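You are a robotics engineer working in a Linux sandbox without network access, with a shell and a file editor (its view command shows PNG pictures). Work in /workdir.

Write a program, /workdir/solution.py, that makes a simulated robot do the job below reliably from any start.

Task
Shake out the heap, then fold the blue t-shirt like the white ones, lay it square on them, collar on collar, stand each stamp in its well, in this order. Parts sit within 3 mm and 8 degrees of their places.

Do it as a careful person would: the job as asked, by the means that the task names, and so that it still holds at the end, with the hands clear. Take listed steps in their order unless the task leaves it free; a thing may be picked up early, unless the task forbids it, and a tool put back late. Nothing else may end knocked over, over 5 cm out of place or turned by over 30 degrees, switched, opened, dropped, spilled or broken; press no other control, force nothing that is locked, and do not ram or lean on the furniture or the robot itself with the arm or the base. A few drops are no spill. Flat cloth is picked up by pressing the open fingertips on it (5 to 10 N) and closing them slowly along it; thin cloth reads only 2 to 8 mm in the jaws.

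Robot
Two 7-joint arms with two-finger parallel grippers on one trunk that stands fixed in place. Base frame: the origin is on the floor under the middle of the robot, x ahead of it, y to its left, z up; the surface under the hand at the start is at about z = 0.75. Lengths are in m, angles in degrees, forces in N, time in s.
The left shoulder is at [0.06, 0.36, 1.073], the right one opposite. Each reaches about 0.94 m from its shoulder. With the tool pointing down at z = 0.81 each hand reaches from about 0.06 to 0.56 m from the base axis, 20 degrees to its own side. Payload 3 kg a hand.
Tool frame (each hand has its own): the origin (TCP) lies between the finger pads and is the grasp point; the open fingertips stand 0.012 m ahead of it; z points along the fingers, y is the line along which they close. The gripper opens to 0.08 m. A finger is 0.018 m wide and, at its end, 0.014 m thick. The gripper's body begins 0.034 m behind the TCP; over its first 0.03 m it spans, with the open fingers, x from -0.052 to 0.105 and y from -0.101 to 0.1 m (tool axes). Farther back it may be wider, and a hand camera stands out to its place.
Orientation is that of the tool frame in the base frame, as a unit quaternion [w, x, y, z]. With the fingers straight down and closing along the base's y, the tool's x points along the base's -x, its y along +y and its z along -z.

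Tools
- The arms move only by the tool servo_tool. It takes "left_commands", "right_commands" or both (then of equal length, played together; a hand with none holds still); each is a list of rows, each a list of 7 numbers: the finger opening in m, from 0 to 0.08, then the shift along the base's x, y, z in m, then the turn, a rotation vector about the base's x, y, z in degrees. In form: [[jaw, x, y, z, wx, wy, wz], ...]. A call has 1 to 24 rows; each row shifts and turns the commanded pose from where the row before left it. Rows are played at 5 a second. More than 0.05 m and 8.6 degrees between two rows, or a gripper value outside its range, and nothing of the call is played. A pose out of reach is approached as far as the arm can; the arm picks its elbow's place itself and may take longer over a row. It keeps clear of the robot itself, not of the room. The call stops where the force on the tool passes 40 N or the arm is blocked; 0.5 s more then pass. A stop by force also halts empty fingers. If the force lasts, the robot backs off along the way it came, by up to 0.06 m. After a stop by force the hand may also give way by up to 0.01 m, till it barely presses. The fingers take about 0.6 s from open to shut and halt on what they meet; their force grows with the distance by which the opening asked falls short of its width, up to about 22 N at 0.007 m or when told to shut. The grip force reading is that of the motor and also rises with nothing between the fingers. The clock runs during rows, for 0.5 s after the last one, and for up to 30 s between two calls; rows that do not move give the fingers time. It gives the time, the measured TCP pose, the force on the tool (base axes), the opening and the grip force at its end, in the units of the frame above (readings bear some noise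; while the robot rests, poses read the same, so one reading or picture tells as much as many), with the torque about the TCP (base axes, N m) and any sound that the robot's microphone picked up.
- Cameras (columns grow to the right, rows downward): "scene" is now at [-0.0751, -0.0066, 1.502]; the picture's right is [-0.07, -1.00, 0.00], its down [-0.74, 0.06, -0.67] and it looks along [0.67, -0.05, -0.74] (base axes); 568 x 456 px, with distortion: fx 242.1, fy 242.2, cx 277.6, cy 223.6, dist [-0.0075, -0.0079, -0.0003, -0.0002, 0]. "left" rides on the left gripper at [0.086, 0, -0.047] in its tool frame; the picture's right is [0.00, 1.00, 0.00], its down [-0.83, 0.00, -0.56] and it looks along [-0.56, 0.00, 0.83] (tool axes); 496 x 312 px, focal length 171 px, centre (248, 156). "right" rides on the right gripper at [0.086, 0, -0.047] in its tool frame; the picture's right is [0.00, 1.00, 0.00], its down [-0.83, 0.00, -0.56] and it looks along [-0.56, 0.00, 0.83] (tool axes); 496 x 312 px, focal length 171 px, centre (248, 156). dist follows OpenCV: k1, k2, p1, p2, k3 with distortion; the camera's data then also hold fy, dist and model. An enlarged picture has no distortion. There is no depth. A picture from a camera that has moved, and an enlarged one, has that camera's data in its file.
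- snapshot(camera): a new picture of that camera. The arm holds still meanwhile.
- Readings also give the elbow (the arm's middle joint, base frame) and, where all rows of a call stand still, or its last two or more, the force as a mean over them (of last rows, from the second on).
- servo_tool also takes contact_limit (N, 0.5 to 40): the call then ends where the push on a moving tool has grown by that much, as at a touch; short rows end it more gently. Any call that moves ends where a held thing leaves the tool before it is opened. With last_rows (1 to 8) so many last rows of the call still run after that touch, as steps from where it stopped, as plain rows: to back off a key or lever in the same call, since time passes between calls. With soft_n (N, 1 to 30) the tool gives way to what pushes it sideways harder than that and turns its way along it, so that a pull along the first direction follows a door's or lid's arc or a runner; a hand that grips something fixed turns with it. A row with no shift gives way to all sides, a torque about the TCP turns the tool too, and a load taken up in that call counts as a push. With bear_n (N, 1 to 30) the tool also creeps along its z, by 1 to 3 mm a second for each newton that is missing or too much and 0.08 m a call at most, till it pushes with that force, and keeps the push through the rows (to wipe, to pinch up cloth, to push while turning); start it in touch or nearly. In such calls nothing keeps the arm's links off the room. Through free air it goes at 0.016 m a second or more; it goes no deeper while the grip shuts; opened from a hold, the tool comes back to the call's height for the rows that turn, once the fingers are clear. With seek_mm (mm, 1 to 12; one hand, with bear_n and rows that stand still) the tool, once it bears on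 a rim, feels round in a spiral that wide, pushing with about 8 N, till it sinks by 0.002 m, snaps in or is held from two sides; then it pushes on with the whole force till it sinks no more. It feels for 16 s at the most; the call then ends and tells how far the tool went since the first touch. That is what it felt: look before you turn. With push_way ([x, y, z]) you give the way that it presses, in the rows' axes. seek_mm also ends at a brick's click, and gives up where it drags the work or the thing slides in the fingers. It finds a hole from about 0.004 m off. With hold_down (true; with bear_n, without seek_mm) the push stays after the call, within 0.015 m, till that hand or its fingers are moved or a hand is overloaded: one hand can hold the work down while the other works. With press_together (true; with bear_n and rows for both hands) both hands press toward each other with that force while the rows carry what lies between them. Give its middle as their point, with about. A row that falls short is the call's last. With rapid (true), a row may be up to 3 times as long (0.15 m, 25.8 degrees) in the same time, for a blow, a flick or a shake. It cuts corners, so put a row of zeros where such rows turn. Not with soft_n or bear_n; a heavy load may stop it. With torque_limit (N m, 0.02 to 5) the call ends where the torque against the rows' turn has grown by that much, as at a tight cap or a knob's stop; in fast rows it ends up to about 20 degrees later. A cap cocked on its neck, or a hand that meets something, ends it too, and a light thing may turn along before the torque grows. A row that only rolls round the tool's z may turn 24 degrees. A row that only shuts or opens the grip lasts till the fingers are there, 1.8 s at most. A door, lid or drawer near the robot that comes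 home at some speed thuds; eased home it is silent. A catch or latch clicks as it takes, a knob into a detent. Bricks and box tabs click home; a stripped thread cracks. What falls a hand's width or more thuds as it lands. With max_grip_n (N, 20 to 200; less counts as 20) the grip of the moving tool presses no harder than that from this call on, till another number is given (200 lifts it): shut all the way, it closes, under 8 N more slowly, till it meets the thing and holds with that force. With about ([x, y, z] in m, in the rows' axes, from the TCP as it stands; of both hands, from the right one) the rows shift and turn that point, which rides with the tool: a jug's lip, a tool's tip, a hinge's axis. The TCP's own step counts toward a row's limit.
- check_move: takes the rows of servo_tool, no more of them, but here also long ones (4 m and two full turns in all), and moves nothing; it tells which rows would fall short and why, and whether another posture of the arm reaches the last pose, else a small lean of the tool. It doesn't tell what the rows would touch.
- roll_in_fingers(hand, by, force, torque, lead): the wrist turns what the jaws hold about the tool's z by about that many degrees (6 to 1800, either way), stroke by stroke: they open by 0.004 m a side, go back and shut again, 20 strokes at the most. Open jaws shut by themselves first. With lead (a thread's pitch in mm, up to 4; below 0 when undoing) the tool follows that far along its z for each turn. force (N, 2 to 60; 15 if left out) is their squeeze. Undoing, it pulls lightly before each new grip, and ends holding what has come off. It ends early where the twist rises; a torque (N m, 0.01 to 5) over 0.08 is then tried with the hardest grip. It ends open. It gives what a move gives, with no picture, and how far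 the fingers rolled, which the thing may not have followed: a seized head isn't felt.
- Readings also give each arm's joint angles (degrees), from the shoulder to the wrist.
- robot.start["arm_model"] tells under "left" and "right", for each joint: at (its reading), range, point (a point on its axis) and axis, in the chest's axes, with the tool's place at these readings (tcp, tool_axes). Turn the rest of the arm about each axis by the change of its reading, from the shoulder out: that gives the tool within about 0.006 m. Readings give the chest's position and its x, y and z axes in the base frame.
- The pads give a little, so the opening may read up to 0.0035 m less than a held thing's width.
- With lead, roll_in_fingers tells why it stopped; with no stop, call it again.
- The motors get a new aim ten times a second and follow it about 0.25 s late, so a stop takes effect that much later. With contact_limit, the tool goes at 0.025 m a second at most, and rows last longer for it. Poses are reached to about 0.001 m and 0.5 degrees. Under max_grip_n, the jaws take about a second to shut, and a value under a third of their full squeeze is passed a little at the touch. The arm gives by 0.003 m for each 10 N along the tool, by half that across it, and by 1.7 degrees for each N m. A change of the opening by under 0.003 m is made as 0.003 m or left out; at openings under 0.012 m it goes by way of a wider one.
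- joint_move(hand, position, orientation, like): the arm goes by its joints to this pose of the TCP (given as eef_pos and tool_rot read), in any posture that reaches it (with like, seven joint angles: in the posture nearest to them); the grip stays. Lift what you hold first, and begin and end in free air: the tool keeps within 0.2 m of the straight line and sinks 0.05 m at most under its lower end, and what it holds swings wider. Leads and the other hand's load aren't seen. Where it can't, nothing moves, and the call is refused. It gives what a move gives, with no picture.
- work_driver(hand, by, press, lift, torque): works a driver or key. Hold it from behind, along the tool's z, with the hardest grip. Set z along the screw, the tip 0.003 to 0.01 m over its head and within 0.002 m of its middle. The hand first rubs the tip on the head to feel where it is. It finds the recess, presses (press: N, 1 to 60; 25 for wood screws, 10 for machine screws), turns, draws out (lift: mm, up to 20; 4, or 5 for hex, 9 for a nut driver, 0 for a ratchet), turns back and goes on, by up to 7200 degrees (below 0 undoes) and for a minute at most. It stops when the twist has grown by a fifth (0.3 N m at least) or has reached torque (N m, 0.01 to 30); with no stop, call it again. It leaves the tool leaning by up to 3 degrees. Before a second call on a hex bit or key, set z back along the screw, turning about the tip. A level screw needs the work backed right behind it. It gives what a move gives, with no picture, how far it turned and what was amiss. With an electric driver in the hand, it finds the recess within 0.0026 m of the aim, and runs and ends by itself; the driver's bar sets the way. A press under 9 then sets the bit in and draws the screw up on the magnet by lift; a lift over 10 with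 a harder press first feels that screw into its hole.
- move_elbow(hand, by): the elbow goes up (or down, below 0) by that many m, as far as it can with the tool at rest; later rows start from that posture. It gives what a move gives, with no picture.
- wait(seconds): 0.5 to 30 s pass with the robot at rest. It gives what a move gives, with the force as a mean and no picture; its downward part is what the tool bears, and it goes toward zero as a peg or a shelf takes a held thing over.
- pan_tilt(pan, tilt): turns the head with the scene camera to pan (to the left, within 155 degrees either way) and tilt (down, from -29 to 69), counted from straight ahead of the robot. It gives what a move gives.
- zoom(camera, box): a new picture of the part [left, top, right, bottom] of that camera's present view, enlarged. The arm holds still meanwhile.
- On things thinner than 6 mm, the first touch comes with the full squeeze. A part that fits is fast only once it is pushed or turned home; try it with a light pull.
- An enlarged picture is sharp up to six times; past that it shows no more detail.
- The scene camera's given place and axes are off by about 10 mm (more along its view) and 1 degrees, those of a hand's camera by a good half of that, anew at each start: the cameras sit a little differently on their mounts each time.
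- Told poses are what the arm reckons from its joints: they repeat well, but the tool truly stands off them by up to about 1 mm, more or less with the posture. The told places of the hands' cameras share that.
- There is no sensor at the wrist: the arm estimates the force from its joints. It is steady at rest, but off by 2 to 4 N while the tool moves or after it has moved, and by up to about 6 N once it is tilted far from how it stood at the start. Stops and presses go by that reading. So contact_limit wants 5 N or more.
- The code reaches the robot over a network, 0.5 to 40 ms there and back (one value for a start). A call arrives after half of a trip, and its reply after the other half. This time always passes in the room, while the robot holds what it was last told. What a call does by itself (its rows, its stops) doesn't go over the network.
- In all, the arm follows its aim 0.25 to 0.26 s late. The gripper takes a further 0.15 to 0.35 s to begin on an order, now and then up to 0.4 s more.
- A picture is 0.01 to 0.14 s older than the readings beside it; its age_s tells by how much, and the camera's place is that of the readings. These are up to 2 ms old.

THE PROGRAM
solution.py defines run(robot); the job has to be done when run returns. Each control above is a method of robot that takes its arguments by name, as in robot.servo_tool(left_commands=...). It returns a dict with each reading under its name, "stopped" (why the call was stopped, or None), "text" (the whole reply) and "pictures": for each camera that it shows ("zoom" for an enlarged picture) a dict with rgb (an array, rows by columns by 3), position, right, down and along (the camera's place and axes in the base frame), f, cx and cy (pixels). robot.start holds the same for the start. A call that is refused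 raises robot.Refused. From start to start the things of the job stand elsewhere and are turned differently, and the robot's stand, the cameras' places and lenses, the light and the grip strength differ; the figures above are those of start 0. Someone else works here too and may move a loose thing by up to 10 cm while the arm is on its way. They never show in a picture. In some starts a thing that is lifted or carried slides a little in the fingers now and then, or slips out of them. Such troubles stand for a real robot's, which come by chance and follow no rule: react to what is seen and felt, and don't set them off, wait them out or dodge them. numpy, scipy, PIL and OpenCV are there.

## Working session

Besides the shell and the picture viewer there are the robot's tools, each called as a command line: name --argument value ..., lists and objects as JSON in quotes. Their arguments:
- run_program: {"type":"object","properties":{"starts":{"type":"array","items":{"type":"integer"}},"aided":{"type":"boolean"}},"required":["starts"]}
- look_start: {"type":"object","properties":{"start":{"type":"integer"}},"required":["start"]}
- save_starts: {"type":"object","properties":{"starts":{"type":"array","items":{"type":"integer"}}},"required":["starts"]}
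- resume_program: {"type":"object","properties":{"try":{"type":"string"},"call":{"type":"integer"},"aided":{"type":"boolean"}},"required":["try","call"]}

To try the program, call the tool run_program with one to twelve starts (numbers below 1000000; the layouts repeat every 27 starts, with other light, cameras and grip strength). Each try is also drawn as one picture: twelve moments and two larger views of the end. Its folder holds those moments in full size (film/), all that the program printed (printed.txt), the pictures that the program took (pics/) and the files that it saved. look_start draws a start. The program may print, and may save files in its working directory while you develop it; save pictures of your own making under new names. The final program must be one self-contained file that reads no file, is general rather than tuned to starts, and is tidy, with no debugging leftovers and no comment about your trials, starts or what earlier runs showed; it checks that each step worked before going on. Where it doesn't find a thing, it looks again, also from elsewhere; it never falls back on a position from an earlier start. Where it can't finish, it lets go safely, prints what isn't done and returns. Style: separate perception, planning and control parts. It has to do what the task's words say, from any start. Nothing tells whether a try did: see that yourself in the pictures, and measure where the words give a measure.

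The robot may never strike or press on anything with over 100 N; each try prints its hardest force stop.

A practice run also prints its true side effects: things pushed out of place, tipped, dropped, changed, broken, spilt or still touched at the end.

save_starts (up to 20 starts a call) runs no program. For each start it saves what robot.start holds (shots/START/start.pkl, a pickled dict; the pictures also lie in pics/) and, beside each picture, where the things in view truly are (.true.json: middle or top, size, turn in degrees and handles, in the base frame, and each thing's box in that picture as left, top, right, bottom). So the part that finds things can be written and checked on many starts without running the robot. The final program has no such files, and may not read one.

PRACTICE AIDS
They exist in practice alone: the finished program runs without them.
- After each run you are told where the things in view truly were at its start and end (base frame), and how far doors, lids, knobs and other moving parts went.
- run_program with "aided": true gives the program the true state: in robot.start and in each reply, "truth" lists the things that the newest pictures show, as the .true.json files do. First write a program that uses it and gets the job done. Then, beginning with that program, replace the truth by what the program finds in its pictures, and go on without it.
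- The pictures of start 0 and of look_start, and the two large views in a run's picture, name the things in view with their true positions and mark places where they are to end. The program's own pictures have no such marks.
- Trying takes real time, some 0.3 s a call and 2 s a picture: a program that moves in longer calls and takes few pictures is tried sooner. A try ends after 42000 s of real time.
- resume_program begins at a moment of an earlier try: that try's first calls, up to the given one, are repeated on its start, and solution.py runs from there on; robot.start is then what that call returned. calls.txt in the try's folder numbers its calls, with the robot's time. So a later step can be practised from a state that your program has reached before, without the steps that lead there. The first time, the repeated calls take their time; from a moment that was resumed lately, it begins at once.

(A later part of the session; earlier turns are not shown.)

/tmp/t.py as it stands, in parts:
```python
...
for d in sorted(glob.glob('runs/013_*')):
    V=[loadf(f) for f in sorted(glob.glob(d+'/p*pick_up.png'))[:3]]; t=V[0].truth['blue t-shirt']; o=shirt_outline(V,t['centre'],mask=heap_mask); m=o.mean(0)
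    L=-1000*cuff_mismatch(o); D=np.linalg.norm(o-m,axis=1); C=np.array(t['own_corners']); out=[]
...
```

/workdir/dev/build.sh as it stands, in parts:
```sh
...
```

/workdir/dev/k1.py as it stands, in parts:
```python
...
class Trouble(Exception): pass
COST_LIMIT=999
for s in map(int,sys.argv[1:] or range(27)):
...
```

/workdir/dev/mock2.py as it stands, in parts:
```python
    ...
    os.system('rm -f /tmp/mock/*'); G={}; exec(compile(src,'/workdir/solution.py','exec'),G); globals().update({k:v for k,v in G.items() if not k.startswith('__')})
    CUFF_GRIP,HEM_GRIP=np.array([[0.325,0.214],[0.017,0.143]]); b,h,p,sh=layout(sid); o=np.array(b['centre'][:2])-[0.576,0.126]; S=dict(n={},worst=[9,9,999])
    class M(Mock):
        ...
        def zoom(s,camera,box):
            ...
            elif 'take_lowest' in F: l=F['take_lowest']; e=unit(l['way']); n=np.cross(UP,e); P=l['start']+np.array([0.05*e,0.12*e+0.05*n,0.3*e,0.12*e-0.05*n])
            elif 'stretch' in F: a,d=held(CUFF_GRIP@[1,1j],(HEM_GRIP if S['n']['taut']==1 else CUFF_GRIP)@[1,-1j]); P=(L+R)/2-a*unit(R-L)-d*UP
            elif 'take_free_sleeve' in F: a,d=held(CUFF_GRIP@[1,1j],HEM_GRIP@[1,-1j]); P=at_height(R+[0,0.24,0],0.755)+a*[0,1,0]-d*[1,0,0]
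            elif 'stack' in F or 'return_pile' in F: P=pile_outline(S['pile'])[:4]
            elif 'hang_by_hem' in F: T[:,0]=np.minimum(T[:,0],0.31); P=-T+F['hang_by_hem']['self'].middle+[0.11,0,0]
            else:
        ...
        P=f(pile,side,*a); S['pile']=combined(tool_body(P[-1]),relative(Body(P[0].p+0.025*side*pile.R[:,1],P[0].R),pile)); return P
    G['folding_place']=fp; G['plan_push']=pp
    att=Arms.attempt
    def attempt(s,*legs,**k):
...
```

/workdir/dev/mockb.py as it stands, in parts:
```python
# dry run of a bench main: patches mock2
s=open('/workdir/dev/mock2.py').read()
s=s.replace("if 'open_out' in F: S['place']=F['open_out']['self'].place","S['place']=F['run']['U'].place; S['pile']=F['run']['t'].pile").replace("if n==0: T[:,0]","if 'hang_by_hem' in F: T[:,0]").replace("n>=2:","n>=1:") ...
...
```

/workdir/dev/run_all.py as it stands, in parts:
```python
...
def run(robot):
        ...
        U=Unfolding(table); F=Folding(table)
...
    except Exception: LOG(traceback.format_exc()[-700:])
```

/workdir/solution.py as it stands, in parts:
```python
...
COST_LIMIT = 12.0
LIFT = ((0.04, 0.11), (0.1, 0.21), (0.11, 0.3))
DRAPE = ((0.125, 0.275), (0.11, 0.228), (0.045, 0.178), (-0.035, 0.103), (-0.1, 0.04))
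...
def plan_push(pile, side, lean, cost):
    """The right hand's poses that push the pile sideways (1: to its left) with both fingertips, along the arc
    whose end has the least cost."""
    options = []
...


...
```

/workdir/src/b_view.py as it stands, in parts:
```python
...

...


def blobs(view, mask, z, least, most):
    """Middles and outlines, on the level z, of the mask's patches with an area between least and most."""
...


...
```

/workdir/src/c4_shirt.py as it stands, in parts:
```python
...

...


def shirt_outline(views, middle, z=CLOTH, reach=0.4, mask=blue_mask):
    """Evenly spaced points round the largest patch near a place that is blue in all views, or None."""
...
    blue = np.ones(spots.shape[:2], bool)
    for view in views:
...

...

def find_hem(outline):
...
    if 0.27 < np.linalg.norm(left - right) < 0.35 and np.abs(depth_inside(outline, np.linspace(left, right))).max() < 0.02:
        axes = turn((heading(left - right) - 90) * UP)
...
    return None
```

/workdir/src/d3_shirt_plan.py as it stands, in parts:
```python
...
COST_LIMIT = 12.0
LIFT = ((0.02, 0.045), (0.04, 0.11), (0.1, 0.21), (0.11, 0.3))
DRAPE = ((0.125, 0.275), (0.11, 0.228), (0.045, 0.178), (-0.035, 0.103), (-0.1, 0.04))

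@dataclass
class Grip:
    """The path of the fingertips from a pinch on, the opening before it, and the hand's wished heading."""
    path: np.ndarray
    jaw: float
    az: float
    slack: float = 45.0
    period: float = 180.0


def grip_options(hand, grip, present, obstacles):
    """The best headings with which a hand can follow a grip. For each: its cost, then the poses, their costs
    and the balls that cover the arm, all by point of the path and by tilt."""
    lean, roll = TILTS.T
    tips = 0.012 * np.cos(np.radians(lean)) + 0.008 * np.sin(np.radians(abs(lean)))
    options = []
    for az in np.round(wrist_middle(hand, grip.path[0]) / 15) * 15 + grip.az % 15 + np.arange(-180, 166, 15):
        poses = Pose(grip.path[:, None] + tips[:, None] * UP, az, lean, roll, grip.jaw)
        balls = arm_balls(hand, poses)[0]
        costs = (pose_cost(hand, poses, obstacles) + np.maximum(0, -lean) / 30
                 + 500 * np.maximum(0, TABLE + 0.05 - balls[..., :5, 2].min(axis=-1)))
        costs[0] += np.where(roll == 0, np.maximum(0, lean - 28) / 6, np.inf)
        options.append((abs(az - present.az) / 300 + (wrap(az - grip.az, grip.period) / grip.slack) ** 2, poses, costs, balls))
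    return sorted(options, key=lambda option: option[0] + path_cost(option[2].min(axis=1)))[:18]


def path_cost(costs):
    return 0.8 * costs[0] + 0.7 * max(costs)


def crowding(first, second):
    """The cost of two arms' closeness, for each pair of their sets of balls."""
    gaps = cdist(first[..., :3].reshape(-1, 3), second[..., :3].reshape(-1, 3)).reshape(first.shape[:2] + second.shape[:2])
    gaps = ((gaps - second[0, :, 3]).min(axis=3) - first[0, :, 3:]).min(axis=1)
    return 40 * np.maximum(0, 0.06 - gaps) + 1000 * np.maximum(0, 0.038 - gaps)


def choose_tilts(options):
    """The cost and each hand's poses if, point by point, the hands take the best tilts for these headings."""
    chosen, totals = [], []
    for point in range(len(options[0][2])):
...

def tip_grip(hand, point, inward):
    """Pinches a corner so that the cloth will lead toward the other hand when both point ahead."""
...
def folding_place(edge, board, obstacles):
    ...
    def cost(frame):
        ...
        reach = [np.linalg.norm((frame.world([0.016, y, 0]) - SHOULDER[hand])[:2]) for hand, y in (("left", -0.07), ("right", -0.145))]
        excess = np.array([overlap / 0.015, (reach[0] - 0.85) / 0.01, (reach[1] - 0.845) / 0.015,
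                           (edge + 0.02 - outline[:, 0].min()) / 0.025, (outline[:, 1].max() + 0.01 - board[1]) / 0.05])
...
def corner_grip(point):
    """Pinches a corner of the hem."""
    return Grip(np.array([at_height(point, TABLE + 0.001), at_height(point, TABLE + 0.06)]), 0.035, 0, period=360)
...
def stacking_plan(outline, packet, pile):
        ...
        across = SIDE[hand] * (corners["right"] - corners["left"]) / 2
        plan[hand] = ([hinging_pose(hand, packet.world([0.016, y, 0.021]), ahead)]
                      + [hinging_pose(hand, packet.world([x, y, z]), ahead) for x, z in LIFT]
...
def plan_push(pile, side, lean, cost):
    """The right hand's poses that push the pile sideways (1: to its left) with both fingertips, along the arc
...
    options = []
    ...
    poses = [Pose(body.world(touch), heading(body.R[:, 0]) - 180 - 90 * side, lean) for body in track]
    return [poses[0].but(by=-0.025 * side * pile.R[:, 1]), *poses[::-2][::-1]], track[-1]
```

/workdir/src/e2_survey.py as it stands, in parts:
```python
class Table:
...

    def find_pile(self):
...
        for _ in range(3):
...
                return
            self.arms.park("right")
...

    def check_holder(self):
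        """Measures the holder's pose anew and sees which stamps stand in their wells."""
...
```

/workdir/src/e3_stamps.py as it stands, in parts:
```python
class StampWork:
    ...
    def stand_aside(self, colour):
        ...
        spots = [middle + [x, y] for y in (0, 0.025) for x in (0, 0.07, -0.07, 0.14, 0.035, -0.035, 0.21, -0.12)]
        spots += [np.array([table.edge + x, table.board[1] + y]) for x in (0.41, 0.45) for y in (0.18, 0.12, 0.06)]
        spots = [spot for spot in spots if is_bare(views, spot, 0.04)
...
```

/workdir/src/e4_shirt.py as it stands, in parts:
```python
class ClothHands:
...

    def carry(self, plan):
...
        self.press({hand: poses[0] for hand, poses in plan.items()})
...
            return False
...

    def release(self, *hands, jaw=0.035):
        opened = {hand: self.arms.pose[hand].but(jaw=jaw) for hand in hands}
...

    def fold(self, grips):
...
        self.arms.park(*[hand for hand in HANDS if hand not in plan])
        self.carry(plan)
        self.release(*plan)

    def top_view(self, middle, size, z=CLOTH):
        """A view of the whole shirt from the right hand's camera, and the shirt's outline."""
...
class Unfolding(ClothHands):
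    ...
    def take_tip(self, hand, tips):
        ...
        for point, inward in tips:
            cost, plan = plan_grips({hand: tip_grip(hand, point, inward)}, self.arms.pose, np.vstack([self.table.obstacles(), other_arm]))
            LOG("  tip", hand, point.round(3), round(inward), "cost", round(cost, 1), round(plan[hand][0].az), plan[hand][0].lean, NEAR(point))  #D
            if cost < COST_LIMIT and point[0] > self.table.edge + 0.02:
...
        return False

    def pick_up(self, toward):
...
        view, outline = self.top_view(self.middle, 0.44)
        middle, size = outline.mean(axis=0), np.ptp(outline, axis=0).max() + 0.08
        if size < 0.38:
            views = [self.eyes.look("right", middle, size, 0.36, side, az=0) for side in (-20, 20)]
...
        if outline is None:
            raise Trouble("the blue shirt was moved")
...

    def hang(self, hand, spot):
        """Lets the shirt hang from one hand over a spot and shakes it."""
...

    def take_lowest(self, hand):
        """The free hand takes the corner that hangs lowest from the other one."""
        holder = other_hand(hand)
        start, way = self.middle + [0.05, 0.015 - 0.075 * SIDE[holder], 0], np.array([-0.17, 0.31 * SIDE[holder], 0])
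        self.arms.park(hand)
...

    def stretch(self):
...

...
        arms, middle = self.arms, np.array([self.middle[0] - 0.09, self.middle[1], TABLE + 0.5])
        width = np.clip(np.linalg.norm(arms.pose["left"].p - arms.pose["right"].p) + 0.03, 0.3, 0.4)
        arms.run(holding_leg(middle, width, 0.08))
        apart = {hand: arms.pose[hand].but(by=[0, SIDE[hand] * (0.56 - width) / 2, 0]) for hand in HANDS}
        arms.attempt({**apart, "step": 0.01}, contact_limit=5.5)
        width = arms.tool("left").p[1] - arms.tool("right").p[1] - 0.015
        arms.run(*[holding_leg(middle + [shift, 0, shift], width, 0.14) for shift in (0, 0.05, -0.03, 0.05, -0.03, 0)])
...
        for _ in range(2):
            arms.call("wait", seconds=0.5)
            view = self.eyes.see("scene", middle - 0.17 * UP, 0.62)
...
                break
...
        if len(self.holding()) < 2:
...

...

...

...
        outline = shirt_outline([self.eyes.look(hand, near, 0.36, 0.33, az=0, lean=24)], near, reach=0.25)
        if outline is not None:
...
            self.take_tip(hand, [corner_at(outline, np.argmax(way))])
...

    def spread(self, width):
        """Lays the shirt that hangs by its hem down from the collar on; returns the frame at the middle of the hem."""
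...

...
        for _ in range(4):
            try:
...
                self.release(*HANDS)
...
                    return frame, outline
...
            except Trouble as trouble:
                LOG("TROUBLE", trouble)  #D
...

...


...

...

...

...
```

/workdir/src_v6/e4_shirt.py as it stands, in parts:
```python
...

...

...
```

```bash
cd /workdir && cat > /tmp/e.py <<'E'
import sys; sys.path.insert(0,'dev'); from ed import *
sub('src/b_view.py','def glaring_blue_mask','def blobs','''def heap_mask(view):
    """Blue cloth together with the folds of it that glare has bleached."""
    bluish = (view.rgb[..., 2] > view.rgb[..., 0]) & (view.hsv[..., 2] > 0.08)
    return ndimage.binary_dilation(ndimage.binary_opening(blue_mask(view)), iterations=15, mask=bluish)


''')
rep('/tmp/t.py','glaring_blue_mask','heap_mask')
rep('src/d3_shirt_plan.py','(reach[1] - 0.83)','(reach[1] - 0.845)')
rep('src/d3_shirt_plan.py','a corner of the hem that lies toward the robot','a corner of the hem')
f='src/d3_shirt_plan.py'
rep(f,'''    whose end has the least cost."""''','''    whose end has the least cost, and where the pile will then lie."""''')
rep(f,'*poses[::-2][::-1]]','*poses[::-2][::-1]], track[-1]')
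f='src/c4_shirt.py'
sub(f,'def find_hem',None,'''def find_hem(outline):
    """The points at which the left and the right corner of a hem that lies away from the robot are pinched, or None."""
    far = outline[:, 0] > outline[:, 0].max() - 0.14
    left, right = (outline[np.argmax(np.where(far, outline @ [1, side, 0], -np.inf))] for side in (1, -1))
    if 0.27 < np.linalg.norm(left - right) < 0.35 and np.abs(depth_inside(outline, np.linspace(left, right))).max() < 0.02:
        axes = turn((heading(left - right) - 90) * UP)
        return {"left": left - axes @ [0.015, 0.013, 0], "right": right - axes @ [0.015, -0.013, 0]}
    return None
''')
f='src/e2_survey.py'
sub(f,'    def find_pile','    def check_holder','''    def find_pile(self):
        """Measures the pile's place anew, from right above it."""
        for _ in range(3):
            if seen := spot_pile(self.eyes.look("right", self.pile.p, 0.4, 0.3)):
                self.pile = seen[0]
                return
            self.arms.park("right")
            self.pile = self.search("white pile", spot_pile, "right")[0]
        raise Trouble("the white pile could not be measured")

''')
f='src/e4_shirt.py'
sub(f,'    def carry(self','    def release','''    def carry(self, plan):
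        """Pinches the cloth at the first of each hand's poses and follows the others; False if a hand did not get it."""
        self.press({hand: poses[0] for hand, poses in plan.items()})
        legs = [{**{hand: pose.but(jaw=0) for hand, pose in zip(plan, poses)}, "step": 0.04} for poses in zip(*plan.values())]
        self.arms.attempt({hand: self.arms.pose[hand].but(jaw=0) for hand in plan}, legs[1], max_grip_n=200)
        LOG("    pinched", {h[0]: self.arms.width(h) for h in plan})  #D
        if not set(plan) <= set(self.holding()):
            self.arms.attempt({hand: legs[0][hand].but(by=0.012 * UP) for hand in plan})
            return False
        return self.arms.attempt(*legs[2:])

''')
sub(f,'    def fold(self','    def top_view','''    def fold(self, grips):
        plan = share_out(grips, self.arms.pose, self.table.obstacles())
        self.arms.park(*[hand for hand in HANDS if hand not in plan])
        self.carry(plan)
        self.release(*plan)

''')
rep(f,'''                self.carry(plan)
                return hand in self.holding()''','''                return self.carry(plan)''')
sub(f,'    def pick_up','    def hang(','''    def pick_up(self, toward):
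        """The right hand takes the shirt by its left cuff, or else by a corner on the side that toward points to."""
        view, outline = self.top_view(self.middle, 0.44)
        middle, size = outline.mean(axis=0), np.ptp(outline, axis=0).max() + 0.08
        if size < 0.38:
            views = [self.eyes.look("right", middle, size, 0.36, side, az=0) for side in (-20, 20)]
            outline = shirt_outline([view, *views], middle, mask=heap_mask)
        if outline is None:
            raise Trouble("the blue shirt was moved")
        self.take_tip("right", find_tips(outline, outline.mean(axis=0) - toward))

''')
sub(f,'    def put_down','    def take_lowest','')
rep(f,'''self.middle + [0.05, -0.06 * SIDE[holder], 0]''','''self.middle + [0.05, 0.015 - 0.075 * SIDE[holder], 0]''')
sub(f,'    def stretch(','    def spread(','''    def stretch(self):
        """Holds the shirt taut between the hands and shakes it.

        Returns their distance, whether the shirt hangs square and whether its front faces the robot."""
        arms, middle = self.arms, np.array([self.middle[0] - 0.09, self.middle[1], TABLE + 0.5])
        width = np.clip(np.linalg.norm(arms.pose["left"].p - arms.pose["right"].p) + 0.03, 0.3, 0.4)
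        arms.run(holding_leg(middle, width, 0.08))
        apart = {hand: arms.pose[hand].but(by=[0, SIDE[hand] * (0.56 - width) / 2, 0]) for hand in HANDS}
        arms.attempt({**apart, "step": 0.01}, contact_limit=5.5)
        width = arms.tool("left").p[1] - arms.tool("right").p[1] - 0.015
        arms.run(*[holding_leg(middle + [shift, 0, shift], width, 0.14) for shift in (0, 0.05, -0.03, 0.05, -0.03, 0)])
        spots = hanging_spots(arms.tool("left").p, arms.tool("right").p)
        for _ in range(2):
            arms.call("wait", seconds=0.5)
            view = self.eyes.see("scene", middle - 0.17 * UP, 0.62)
            if square := hangs_square(view, spots):
                break
        LOG("  stretch", round(width, 3), square, [NEAR(arms.tool(h).p) for h in HANDS])  #D
        if len(self.holding()) < 2:
            raise Trouble("the shirt slipped out of the fingers")
        return width, square and width > 0.37, shows_print(view, spots)

    def lay(self, width, way, height):
        """Draws the stretched shirt over the table, away from the robot (way 1) or toward it (-1)."""
        spots = ((-0.25, 0.41, 0.08), (-0.2, 0.28, 0.06), (0.04, 0.09, 0.06), (0.14, height, 0.04))
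        self.arms.run(*[holding_leg(at_height(self.middle + [way * x, 0, 0], TABLE + z), width, step) for x, z, step in spots])

    def take_free_sleeve(self, hem_hand, width, crosswise):
        """Lays out the shirt held by a cuff and the hem, and takes the other cuff; returns the hand that takes it.

        If the shirt is held crosswise, by the wrong cuff for that hand, both hands let go and that hand takes it."""
        hand = other_hand(hem_hand) if crosswise else hem_hand
        self.lay(width, 1, 0.075)
        self.release(*{hand, hem_hand})
        if crosswise:
            self.arms.park(hem_hand)
        near = self.middle + [-0.05, 0.07 * SIDE[hem_hand], 0]
        outline = shirt_outline([self.eyes.look(hand, near, 0.36, 0.33, az=0, lean=24)], near, reach=0.25)
        if outline is not None:
            way = np.where(outline[:, 0] < self.middle[0], outline @ [-1, SIDE[hem_hand], 0], -np.inf)
            self.take_tip(hand, [corner_at(outline, np.argmax(way))])
        return hand

    def hold_by_cuffs(self, toward):
        """Changes grip till the shirt hangs from both cuffs; returns the distance of the hands."""
        newest, diagonal = "right", False
        for _ in range(16):
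            holding = self.holding()
            LOG(" holding", holding, STATE(self.arms))  #D
            with suppress(Trouble):
                if not holding:
                    self.pick_up(toward)
                elif len(holding) == 1:
                    newest, diagonal = other_hand(holding[0]), True
                    self.take_lowest(newest)
                else:
                    width, square, front = self.stretch()
                    if square:
                        return width
                    if diagonal and width > 0.42:
                        newest, diagonal = self.take_free_sleeve(newest, width, front), False
                    else:
                        self.release(other_hand(newest))
        raise Trouble("the shirt could not be taken by its cuffs")

    def hang_by_hem(self):
        """Takes the hem of the laid shirt by its corners and shakes the shirt out; returns the distance of the hands."""
        for _ in range(3):
            corners = find_hem(self.top_view(self.middle + [0.02, 0, 0], 0.54)[1])
            if corners is None:
                raise Trouble("the hem does not lie flat")
            plan = plan_grips({hand: corner_grip(corners[hand]) for hand in HANDS}, self.arms.pose, self.table.obstacles())[1]
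            LOG("  hem", [(NEAR(q[0].p), q[0].p[0].round(2), round(q[0].az), int(q[0].lean)) for q in plan.values()])  #D
            if self.carry(plan):
                break
            self.release(*HANDS)
        else:
            raise Trouble("the hem could not be picked up")
        hem, width = (corners["left"] + corners["right"]) / 2, np.linalg.norm(corners["left"] - corners["right"]) - 0.015
        spots = ((0.13, 0.2, 0.06), (0.23, 0.36, 0.06), *[(0.23, z, 0.1) for z in (0.58, 0.48, 0.58, 0.48, 0.58, 0.48)])
        self.arms.run(*[holding_leg(hem + [-x, 0, z], width, step) for x, z, step in spots])
        if len(self.holding()) < 2:
            raise Trouble("the hem slipped out of the fingers")
        return width

''')
sub(f,'    def free_hands','class Folding','''    def lay_open(self):
        """Returns the frame at the middle of the hem, and the outline of the open shirt."""
        toward = np.zeros(3)
        for _ in range(4):
            try:
                self.lay(self.hold_by_cuffs(toward), -1, 0.04)
                self.release(*HANDS)
                frame = self.spread(self.hang_by_hem())
                view, outline = self.top_view(frame.world([0.19, 0, 0]), 0.56)
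                LOG("  open", TRUTH.get("blue t-shirt", {}).get("lies_open"))  #D
                if not shows_print(view, level_grid(frame.world([0.27, 0, 0]), 0.09, STEP)):
                    return frame, outline
                toward = np.array([-0.1, 0.2, 0])
            except Trouble as trouble:
                LOG("TROUBLE", trouble)  #D
                self.free_hands()
        raise Trouble("the blue shirt could not be laid open")

    def free_hands(self):
        """Lays down what the hands still hold in the middle of the free table."""
        if len(self.holding()) == 2:
            self.arms.attempt(holding_leg(at_height(self.middle, TABLE + 0.45), 0.28, 0.06))
            self.release("left")
        for hand in self.holding():
            with suppress(Trouble):
                self.arms.park(other_hand(hand))
                self.trail(hand, self.middle + [0.14, 0, 0], np.array([-0.25, 0, 0]), 0.035)
        self.arms.let_go()


''')
rep(f,'def fold_sides(self, frame):','def fold_sides(self, frame, outline):')
rep(f,'''-1: OPEN_EDGE}
        outline = self.top_view(frame.world([0.21, 0, 0]), 0.54)[1]
''','-1: OPEN_EDGE}\n')
rep(f,'frame.world([0.21, 0, 0]), 0.54','frame.world([0.19, 0, 0]), 0.56')
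rep(f,'frame.world([0.3, 0, 0]), 0.4)','frame.world([0.28, 0, 0]), 0.4)')
sub(f,'    def push_pile',None,'''    def push_pile(self, side, lean, cost):
        """Pushes the pile to where its cost is least; False if there is nothing to gain."""
        arms, table = self.arms, self.table
        poses, pushed = plan_push(table.pile, side, lean, cost)
        if cost(pushed) > cost(table.pile) - 0.6:
            return False
        back = poses[-1].but(by=at_height(-0.02 * direction(poses[-1].az), 0))
        arms.park("left")
        arms.travel(right=poses[0].but(z=TRAVEL_HEIGHT + 0.03))
        arms.run(*[{"right": pose, "step": 0.035} for pose in (poses[0], *poses, poses[-1], back, back, back.but(z=TRAVEL_HEIGHT + 0.03))])
        table.pile = pushed
        return True

    def stack(self, packet, outline):
        table = self.table
        table.find_pile()
        home = table.pile
        for _ in range(3):
            LOG("  pile", table.pile.p.round(3), round(heading(table.pile.R[:, 0])), stacking_cost(table.pile, outline, table.edge).round(1))  #D
            if not self.push_pile(1, 14, lambda pile: stacking_cost(pile, outline, table.edge)):
                break
            table.find_pile()
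        self.carry(stacking_plan(outline, packet, table.pile))
        self.release(*HANDS, jaw=0.04)
        outline = self.top_view(table.pile.p, 0.36, PILE_TOP + 0.01)[1]
        LOG("  stacked", table.pile.local(outline).min(0).round(3), table.pile.local(outline).max(0).round(3), TRUTH.get("blue t-shirt", {}).get("top_z"))  #D
        self.push_pile(-1, 45, lambda pile: np.hypot(np.linalg.norm(pile.p - home.p) / 0.02, turn_vector(pile.R @ home.R.T)[2] / 10))
        outline = self.top_view(home.p, 0.36, PILE_TOP + 0.01)[1]
''')
rep('src/d3_shirt_plan.py','LIFT = ((0.04, 0.11)','LIFT = ((0.02, 0.045), (0.04, 0.11)')
f='src/c4_shirt.py'
rep(f,'''    steps = np.arange(-reach, reach, STEP / 2)
    spots = at_height(middle, z) + np.stack(np.broadcast_arrays(steps[None], steps[:, None], 0), axis=-1)
''','''    spots = level_grid(at_height(middle, z), reach, STEP / 2)
''')
rep(f,'def shirt_outline','''def level_grid(middle, reach, step):
    steps = np.arange(-reach, reach, step)
    return middle + np.stack(np.broadcast_arrays(steps[None], steps[:, None], 0), axis=-1)


def shirt_outline''')
f='dev/mock2.py'
rep(f,"P=T+F['hang_by_hem']['self'].middle-[0.1,0,0]","P=-T+F['hang_by_hem']['self'].middle+[0.11,0,0]")
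rep(f,"b,h,p,sh=layout(sid)","CUFF_GRIP,HEM_GRIP=np.array([[0.325,0.214],[0.017,0.143]]); b,h,p,sh=layout(sid)")
rep(f,"P=(L+R)/2+a*unit(R-L)-d*UP","P=(L+R)/2-a*unit(R-L)-d*UP")
rep(f,"P=at_height(L-[0,0.24,0],0.755)-a*[0,1,0]","P=at_height(R+[0,0.24,0],0.755)+a*[0,1,0]")
rep(f,"; wrapm(Unfolding,'put_down',lambda s,h:S.update(put=s.arms.pose[h].p.copy()))","")
f='dev/run_all.py'
sub(f,"        try:\n            LIMIT",None,'''        LIMIT[0]=6000; o=U.lay_open(); LOG('OPEN'); LIMIT[0]=10000
        F.stack(*F.fold_hem(*F.fold_sides(*o))); LOG('STACKED'); arms.park('right'); eyes.see('scene',table.pile.p,0.3)
    except Exception: LOG(traceback.format_exc()[-700:])
''')
E
python /tmp/e.py; python /tmp/t.py | awk '{printf "%s:%s@%s ", $1, $(NF-1), $NF}'; echo; dev/build.sh dev/run_all.py && python dev/mock2.py 9 14 16 20 21 25 5 15 && grep -v "press\|elbow\|holding" /tmp/mock/log.txt | cut -c1-140
```

```text
0:2@0.009 10:2@0.009 14:2@0.008 15:2@0.008 16:2@0.01 2:2@0.009 20:2@0.008 21:2@0.008 24:2@0.009 25:2@0.01 5:2@0.009 9:2@0.008 
9 126.5 79 0 {'travel/press/carry/fold': [0.027, 0.026, 31.937]}
14 129.5 79 0 {'travel/press/carry/fold': [0.03, 0.023, 7.821]}
16 129.5 79 0 {'travel/press/carry/fold': [0.035, 0.032, 5.146], 'carry/fold/fold_sides': [0.033, 0.019, 6.087]}
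20 128.9 79 0 {'travel/press/carry/fold': [0.034, 0.025, 37.427]}
21 127.1 79 0 
25 127.3 79 0 
5 123.9 79 0 {'travel/press/carry/fold': [0.033, 0.055, 37.258]}
15 122.7 79 0 {'travel/press/carry/fold': [0.029, 0.094, 42.184]}
2/0 CLEARED
7/1   tip right [ 0.594 -0.211  0.755] 116 cost 0.1 26 0 corner 2 at 7
14/1     pinched {'r': 0.004}
22/1   tip left [ 0.575 -0.05   0.755] -118 cost 0.2 -48 0 corner 1 at 75
29/1     pinched {'l': 0.004}
32/1    !! ['left', 'right'] touch [array([ 0.   , -0.025, -0.   ]), array([-0.   ,  0.025, -0.   ])] 
33/1     square 104 [0.39] [0.24]
33/1     square 104 [0.39] [0.24]
33/1   stretch 0.495 False ['corner 3 at 219', 'corner 2 at 163']
33/1     print 0
40/1   tip left [0.423 0.006 0.755] -38 cost 0.1 32 0 corner 3 at 85
46/1     pinched {'l': 0.004}
49/1    !! ['left', 'right'] touch [array([ 0.   , -0.055, -0.   ]), array([-0.   ,  0.055, -0.   ])] 
51/1     square 119 [0.3] [0.32]
51/1   stretch 0.435 True ['corner 3 at 189', 'corner 2 at 146']
51/1     print 0
59/2   hem [('corner 3 at 202', np.float64(0.65), 0, 0), ('corner 2 at 59', np.float64(0.65), 0, 0)]
66/2     pinched {'l': 0.004, 'r': 0.004}
69/2 place [ 0.77  -0.054  0.755] edge 0.32500000000000007
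78/2   open 0.2
78/2     print 0
78/2 OPEN
78/2   side 1 [ 0.771 -0.053  0.755] 180 [160. 158. 157. 154. 205. 231. 175.] 2
78/3     plan 0.8 {'l': (0, [22, 28, 34, 34, 28, 22, 16], []), 'r': (0, [0, 0, 0, 0, 0, 0, 0], [])}
87/3     pinched {'l': 0.004, 'r': 0.004}
94/3   side 1 [ 0.771 -0.051  0.755] -180 [92. 91. 91. 91. 90. 90. 89.] 0
94/3   side -1 [ 0.771 -0.054  0.755] 179 [160. 158. 156. 154. 203. 229. 174.] 2
94/4     plan 0.3 {'r': (-1, [16, 16, 16, 16, 16, 16, 16], []), 'l': (-1, [0, 0, 0, 0, 0, 0, 0], [])}
102/4     pinched {'r': 0.004, 'l': 0.004}
108/5   side -1 [ 0.771 -0.057  0.755] 178 [95. 93. 91. 89. 88. 87. 85.] 0
108/12     plan 1.8 {'l': (-45, [22, 22, 22, 22, 22, 22, 22, 22], []), 'r': (-90, [-8, -8, -8, -8, -8, -8, -8, -8], [])}
114/12     pinched {'l': 0.004, 'r': 0.004}
123/12   packet [ 0.561 -0.053  0.755] 180 [-0.    -0.091  0.   ] [0.214 0.091 0.   ]
123/12   pile [ 0.571 -0.413  0.792] -22 5.6
123/13 workdir/solution.py", line 1841, in stack
    if not self.push_pile(1, 14, lambda pile: stacking_cost(pile, outline, table.edge)):
           ~~~~~~~~~~~~~~^^^^^^^^^^^^^^^^^^^^^^^^^^^^^^^^^^^^^^^^^^^^^^^^^^^^^^^^^^^^^^
  File "/workdir/solution.py", line 1825, in push_pile
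    poses, pushed = plan_push(table.pile, side, lean, cost)
                    ~~~~~~~~~^^^^^^^^^^^^^^^^^^^^^^^^^^^^^^
  File "/workdir/dev/mock2.py", line 56, in pp
    P=f(pile,side,*a); S['pile']=combined(tool_body(P[-1]),relative(Body(P[0].p+0.025*side*pile.R[:,1],P[0].R),pile)); return P
                                                                         ^^^^^^
AttributeError: 'list' object has no attribute 'p'
```

```bash
cd /workdir && cat > /tmp/e.py <<'E'
import sys; sys.path.insert(0,'dev'); from ed import *
f='src/d3_shirt_plan.py'
sub(f,'def grip_options','def tip_grip','''@dataclass
class Stance:
    """A heading with which a hand may follow a grip. Poses, their costs and the balls that cover the arm are
    listed by point of the path and by tilt; raised has the balls for the hand's way in and out."""
    cost: float
    poses: Pose
    costs: np.ndarray
    balls: np.ndarray
    raised: np.ndarray

    @cached_property
    def least_cost(self):
        return self.cost + path_cost(self.costs.min(axis=1))


def path_cost(costs):
    return 0.8 * costs[0] + 0.7 * max(costs)


def best_stances(hand, grip, present, obstacles):
    lean, roll = TILTS.T
    tips = 0.012 * np.cos(np.radians(lean)) + 0.008 * np.sin(np.radians(abs(lean)))
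    stances = []
    for az in np.round(wrist_middle(hand, grip.path[0]) / 15) * 15 + grip.az % 15 + np.arange(-180, 166, 15):
        poses = Pose(grip.path[:, None] + tips[:, None] * UP, az, lean, roll, grip.jaw)
        balls, raised = (arm_balls(hand, poses.but(p=p))[0] for p in (poses.p, poses.p * [1, 1, 0] + TRAVEL_HEIGHT * UP))
        costs = (pose_cost(hand, poses, obstacles) + np.maximum(0, -lean) / 30
                 + 500 * np.maximum(0, TABLE + 0.05 - balls[..., :5, 2].min(axis=-1)))
        costs[0] += np.where(roll == 0, np.maximum(0, lean - 28) / 6, np.inf)
        cost = abs(az - present.az) / 300 + (wrap(az - grip.az, grip.period) / grip.slack) ** 2
        stances.append(Stance(cost, poses, costs, balls, raised))
    return sorted(stances, key=lambda stance: stance.least_cost)[:18]


def crowding(first, second):
    """The cost of two arms' closeness, for each pair of their sets of balls."""
    gaps = cdist(first[..., :3].reshape(-1, 3), second[..., :3].reshape(-1, 3)).reshape(first.shape[:2] + second.shape[:2])
    gaps = ((gaps - second[0, :, 3]).min(axis=3) - first[0, :, 3:]).min(axis=1)
    return 40 * np.maximum(0, 0.06 - gaps) + 1000 * np.maximum(0, 0.038 - gaps)


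def choose_tilts(stances):
    """The cost and each hand's poses if, point by point, the hands take the best tilts for their stances."""
    count, chosen, totals = len(stances[0].costs), [], []
    for point in range(count):
        costs = [stance.costs[point] + (np.sum((TILTS - TILTS[chosen[-1][i]]) ** 2, axis=1) / 400 if chosen else 0)
                 for i, stance in enumerate(stances)]
        fair = [np.nonzero(cost < cost.min() + 5)[0] for cost in costs]
        total = costs[0][fair[0]]
        if len(stances) == 2:
            crowded = crowding(stances[0].balls[point, fair[0]], stances[1].balls[point, fair[1]])
            if point in (0, count - 1):
                crowded = np.maximum(crowded, crowding(stances[0].raised[point, fair[0]], stances[1].raised[point, fair[1]]))
            total = total[:, None] + costs[1][fair[1]] + crowded
        chosen.append([tilts[i] for tilts, i in zip(fair, np.unravel_index(total.argmin(), total.shape))])
        totals.append(total.min())
    return (sum(stance.cost for stance in stances) + path_cost(totals),
            [[Pose(stance.poses.p[point, tilt], stance.poses.az, *TILTS[tilt], stance.poses.jaw) for point, tilt in enumerate(tilts)]
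             for stance, tilts in zip(stances, zip(*chosen))])


def plan_grips(grips, choices, present, obstacles):
    """The cost and each hand's poses for doing the grips at the same time, with the best choice of hands for them."""
    least, plan = np.inf, None
    for hands in choices:
        for stances in product(*[best_stances(hand, grip, present[hand], obstacles) for hand, grip in zip(hands, grips)]):
            if sum(stance.least_cost for stance in stances) < least:
                cost, poses = choose_tilts(stances)
                if cost < least:
                    least, plan = cost, dict(zip(hands, poses))
    LOG("    plan", round(least, 1), {h[0]: (round(q[0].az), [int(p.lean) for p in q[::3]], [int(p.roll) for p in q if p.roll]) for h, q in plan.items()})  #D
    return least, plan


''')
f='src/e4_shirt.py'
rep(f,'''        plan = share_out(grips, self.arms.pose, self.table.obstacles())
''','''        cost, plan = plan_grips(grips, permutations(HANDS, len(grips)), self.arms.pose, self.table.obstacles())
        if cost > 2 * COST_LIMIT:
            raise Trouble("the shirt lies out of reach")
''')
rep(f,'plan_grips({hand: tip_grip(hand, point, inward)}, ','plan_grips([tip_grip(hand, point, inward)], [[hand]], ')
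rep(f,'round(inward), "cost", round(cost, 1), round(plan[hand][0].az), plan[hand][0].lean, NEAR','round(inward), NEAR')
rep(f,'plan_grips({hand: corner_grip(corners[hand]) for hand in HANDS}, ','plan_grips([corner_grip(corners[hand]) for hand in HANDS], [HANDS], ')
rep(f,'(NEAR(q[0].p), q[0].p[0].round(2), round(q[0].az), int(q[0].lean))','(NEAR(q[0].p), round(float(q[0].p[0]), 2))')
sub('dev/mock2.py',"        P=f(pile,side,*a);","\n    G['folding","        P=f(pile,side,*a); S['pile']=P[1]; return P")
f='dev/k1.py'
rep(f,"COST_LIMIT=999","share_out=lambda g,*a:plan_grips(g,permutations(HANDS,len(g)),*a)\nplan_push=lambda *a,f=plan_push:f(*a)[0]")
f='src/e3_stamps.py'
rep(f,'for y in (0.18, 0.12, 0.06)]','for y in (0.18, 0.12)]')
E
python /tmp/e.py; python dev/k1.py | grep -v float | sed 's/push.*//; s/over //; s/dy //' | tr '\n' '|'; dev/build.sh dev/run_all.py && python dev/mock2.py 9 14 16 20 5 15 && tail -n 5 /tmp/mock/log.txt | cut -c1-140
```

```text
0 -0.008 0.185 [4.5 1.3 1.8] |1 -0.023 0.190 [6.2 0.6 1.8] |2 0.022 0.160 [4.5 4.  2.4] |3 0.012 0.170 [3.8 1.1 1.8] |4 -0.013 0.265 [2.6 3.7 1.8] |5 0.032 0.240 [3.6 3.2 1.8] |6 0.017 0.195 [4.5 2.7 2.2] |7 0.002 0.200 [3.3 0.8 1.8] |9 0.047 0.160 [4.  0.9 3.7] |10 0.017 0.235 [4.1 4.  1.8] |11 0.022 0.160 [4.5 4.  2.4] |12 0.002 0.200 [3.3 0.8 1.8] |14 0.067 0.160 [4.7 9.3 3.7] |15 -0.023 0.185 [1.3 0.3 1.8] |16 0.057 0.270 [4.6 8.7 2.3] |17 -0.023 0.215 [1.6 0.6 1.8] |19 0.002 0.200 [3.3 0.8 1.8] |20 0.062 0.240 [4.7 4.9 2.3] |21 -0.073 0.230 [3.9 0.7 1.8] |22 -0.013 0.220 [3.8 1.7 1.8] |23 -0.013 0.220 [3.7 1.7 1.8] |24 0.012 0.170 [3.8 1.1 1.8] |25 -0.073 0.200 [8.8 0.6 2.9] |26 -0.008 0.170 [2.9 3.2 1.8] |0.6560342311859131 7.734068155288696|9 162.2 96 1 
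14 167.8 96 1 {'carry/fold/fold_sides': [0.025, 0.009, 8.8], 'travel/push_pile/stack': [0.75, -0.006, 16.897], 'push_pile/stack': [0.765, -0.01, 16.897]}
16 166.6 96 1 {'carry/fold/fold_sides': [0.03, 0.019, 6.087]}
20 164.2 96 1 
5 162.8 96 1 
15 160.0 96 1 
137/12     press {'l': ([0.5446, 0.0206, 0.7712], 0.0), 'r': ([0.5447, -0.1281, 0.7713], 0.0)}
138/12     press {'l': ([0.5446, 0.0206, 0.7688], 0.0), 'r': ([0.5447, -0.1281, 0.7689], 0.0)}
139/12     pinched {'l': 0.004, 'r': 0.004}
151/12   stacked [-0.112 -0.083  0.01 ] [0.11  0.103 0.01 ] 0.858
159/13 STACKED
```

```bash
cd /workdir && grep press runs/017_start9/log.txt | tail -n 7 | cut -c1-120; cat > /tmp/e.py <<'E'
import sys; sys.path.insert(0,'dev'); from ed import *
f='src/d3_shirt_plan.py'
sub(f,'    options = []\n    for drift',None,'''    def pose(body, line):
        across = -side * (PILE_WIDTH / 2 + 0.009 + 0.008 * np.sin(np.radians(lean)))
        return Pose(at_height(body.world([np.clip(line, -0.05, 0.025), across, 0]), TABLE + 0.02),
                    heading(body.R[:, 0]) - 180 - 90 * side, lean)

    options = []
    for drift, bend in product(range(-24, 25, 6), np.linspace(-5, 5, 11)):
        line = 0.012 * side * bend - np.tan(np.radians(drift)) * PILE_WIDTH / 2
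        if -0.08 < line < 0.062:
            step = Body(at_height(0.01 * direction(side * (90 - drift)), 0), turn(np.degrees(0.01 * bend) * UP))
            track = list(accumulate([step] * 32, combined, initial=pile))
            effort = pose_cost("right", pose(pile, line)) + abs(drift) / 100 + abs(bend) / 30
            options += [(cost(track[n]) + n / 40 + effort, line, track[:n + 1]) for n in range(1, 33)]
    _, line, track = min(options, key=lambda option: option[0])
    return [pose(pile, line).but(by=-0.025 * side * pile.R[:, 1])] + [pose(body, line) for body in track[::-2][::-1]], track[-1]
''')
E
python /tmp/e.py; dev/build.sh dev/run_all.py && python dev/mock2.py 14 && grep pile /tmp/mock/log.txt | cut -c1-140
```

```text
304/994     press {'l': ([0.5852, -0.1591, 0.7769], 0.5), 'r': ([0.5869, -0.311, 0.7752], 2.8)}
305/1012     press {'l': ([0.5851, -0.1589, 0.7748], 0.8), 'r': ([0.5867, -0.311, 0.7738], 3.0)}
305/1032     press {'l': ([0.5851, -0.1589, 0.7725], 1.6), 'r': ([0.5865, -0.3109, 0.773], 3.3)}
306/1053     press {'l': ([0.5849, -0.1591, 0.7707], 1.9), 'r': ([0.5869, -0.3109, 0.7724], 4.5)}
327/1329     press {'r': ([0.7429, -0.2469, 0.7718], 2.7)}
327/1340     press {'r': ([0.7432, -0.2469, 0.7698], 3.2)}
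328/1352     press {'r': ([0.7429, -0.2469, 0.769], 4.8)}
14 167.8 96 1 {'carry/fold/fold_sides': [0.025, 0.009, 8.8], 'push_pile/stack': [0.768, -0.004, 16.897]}
130/7   pile [ 0.714 -0.523  0.792] 29 11.9
139/8   pile [ 0.634 -0.34   0.792] 18 0.7
```

```bash
cd /workdir && sed -i 's/packet.world(\[0.016, y, 0.021\])/packet.world([0.016, y, 0.014])/' src/d3_shirt_plan.py && dev/build.sh dev/run_all.py && grep -c "y, 0.014" solution.py
```

```text
1
```

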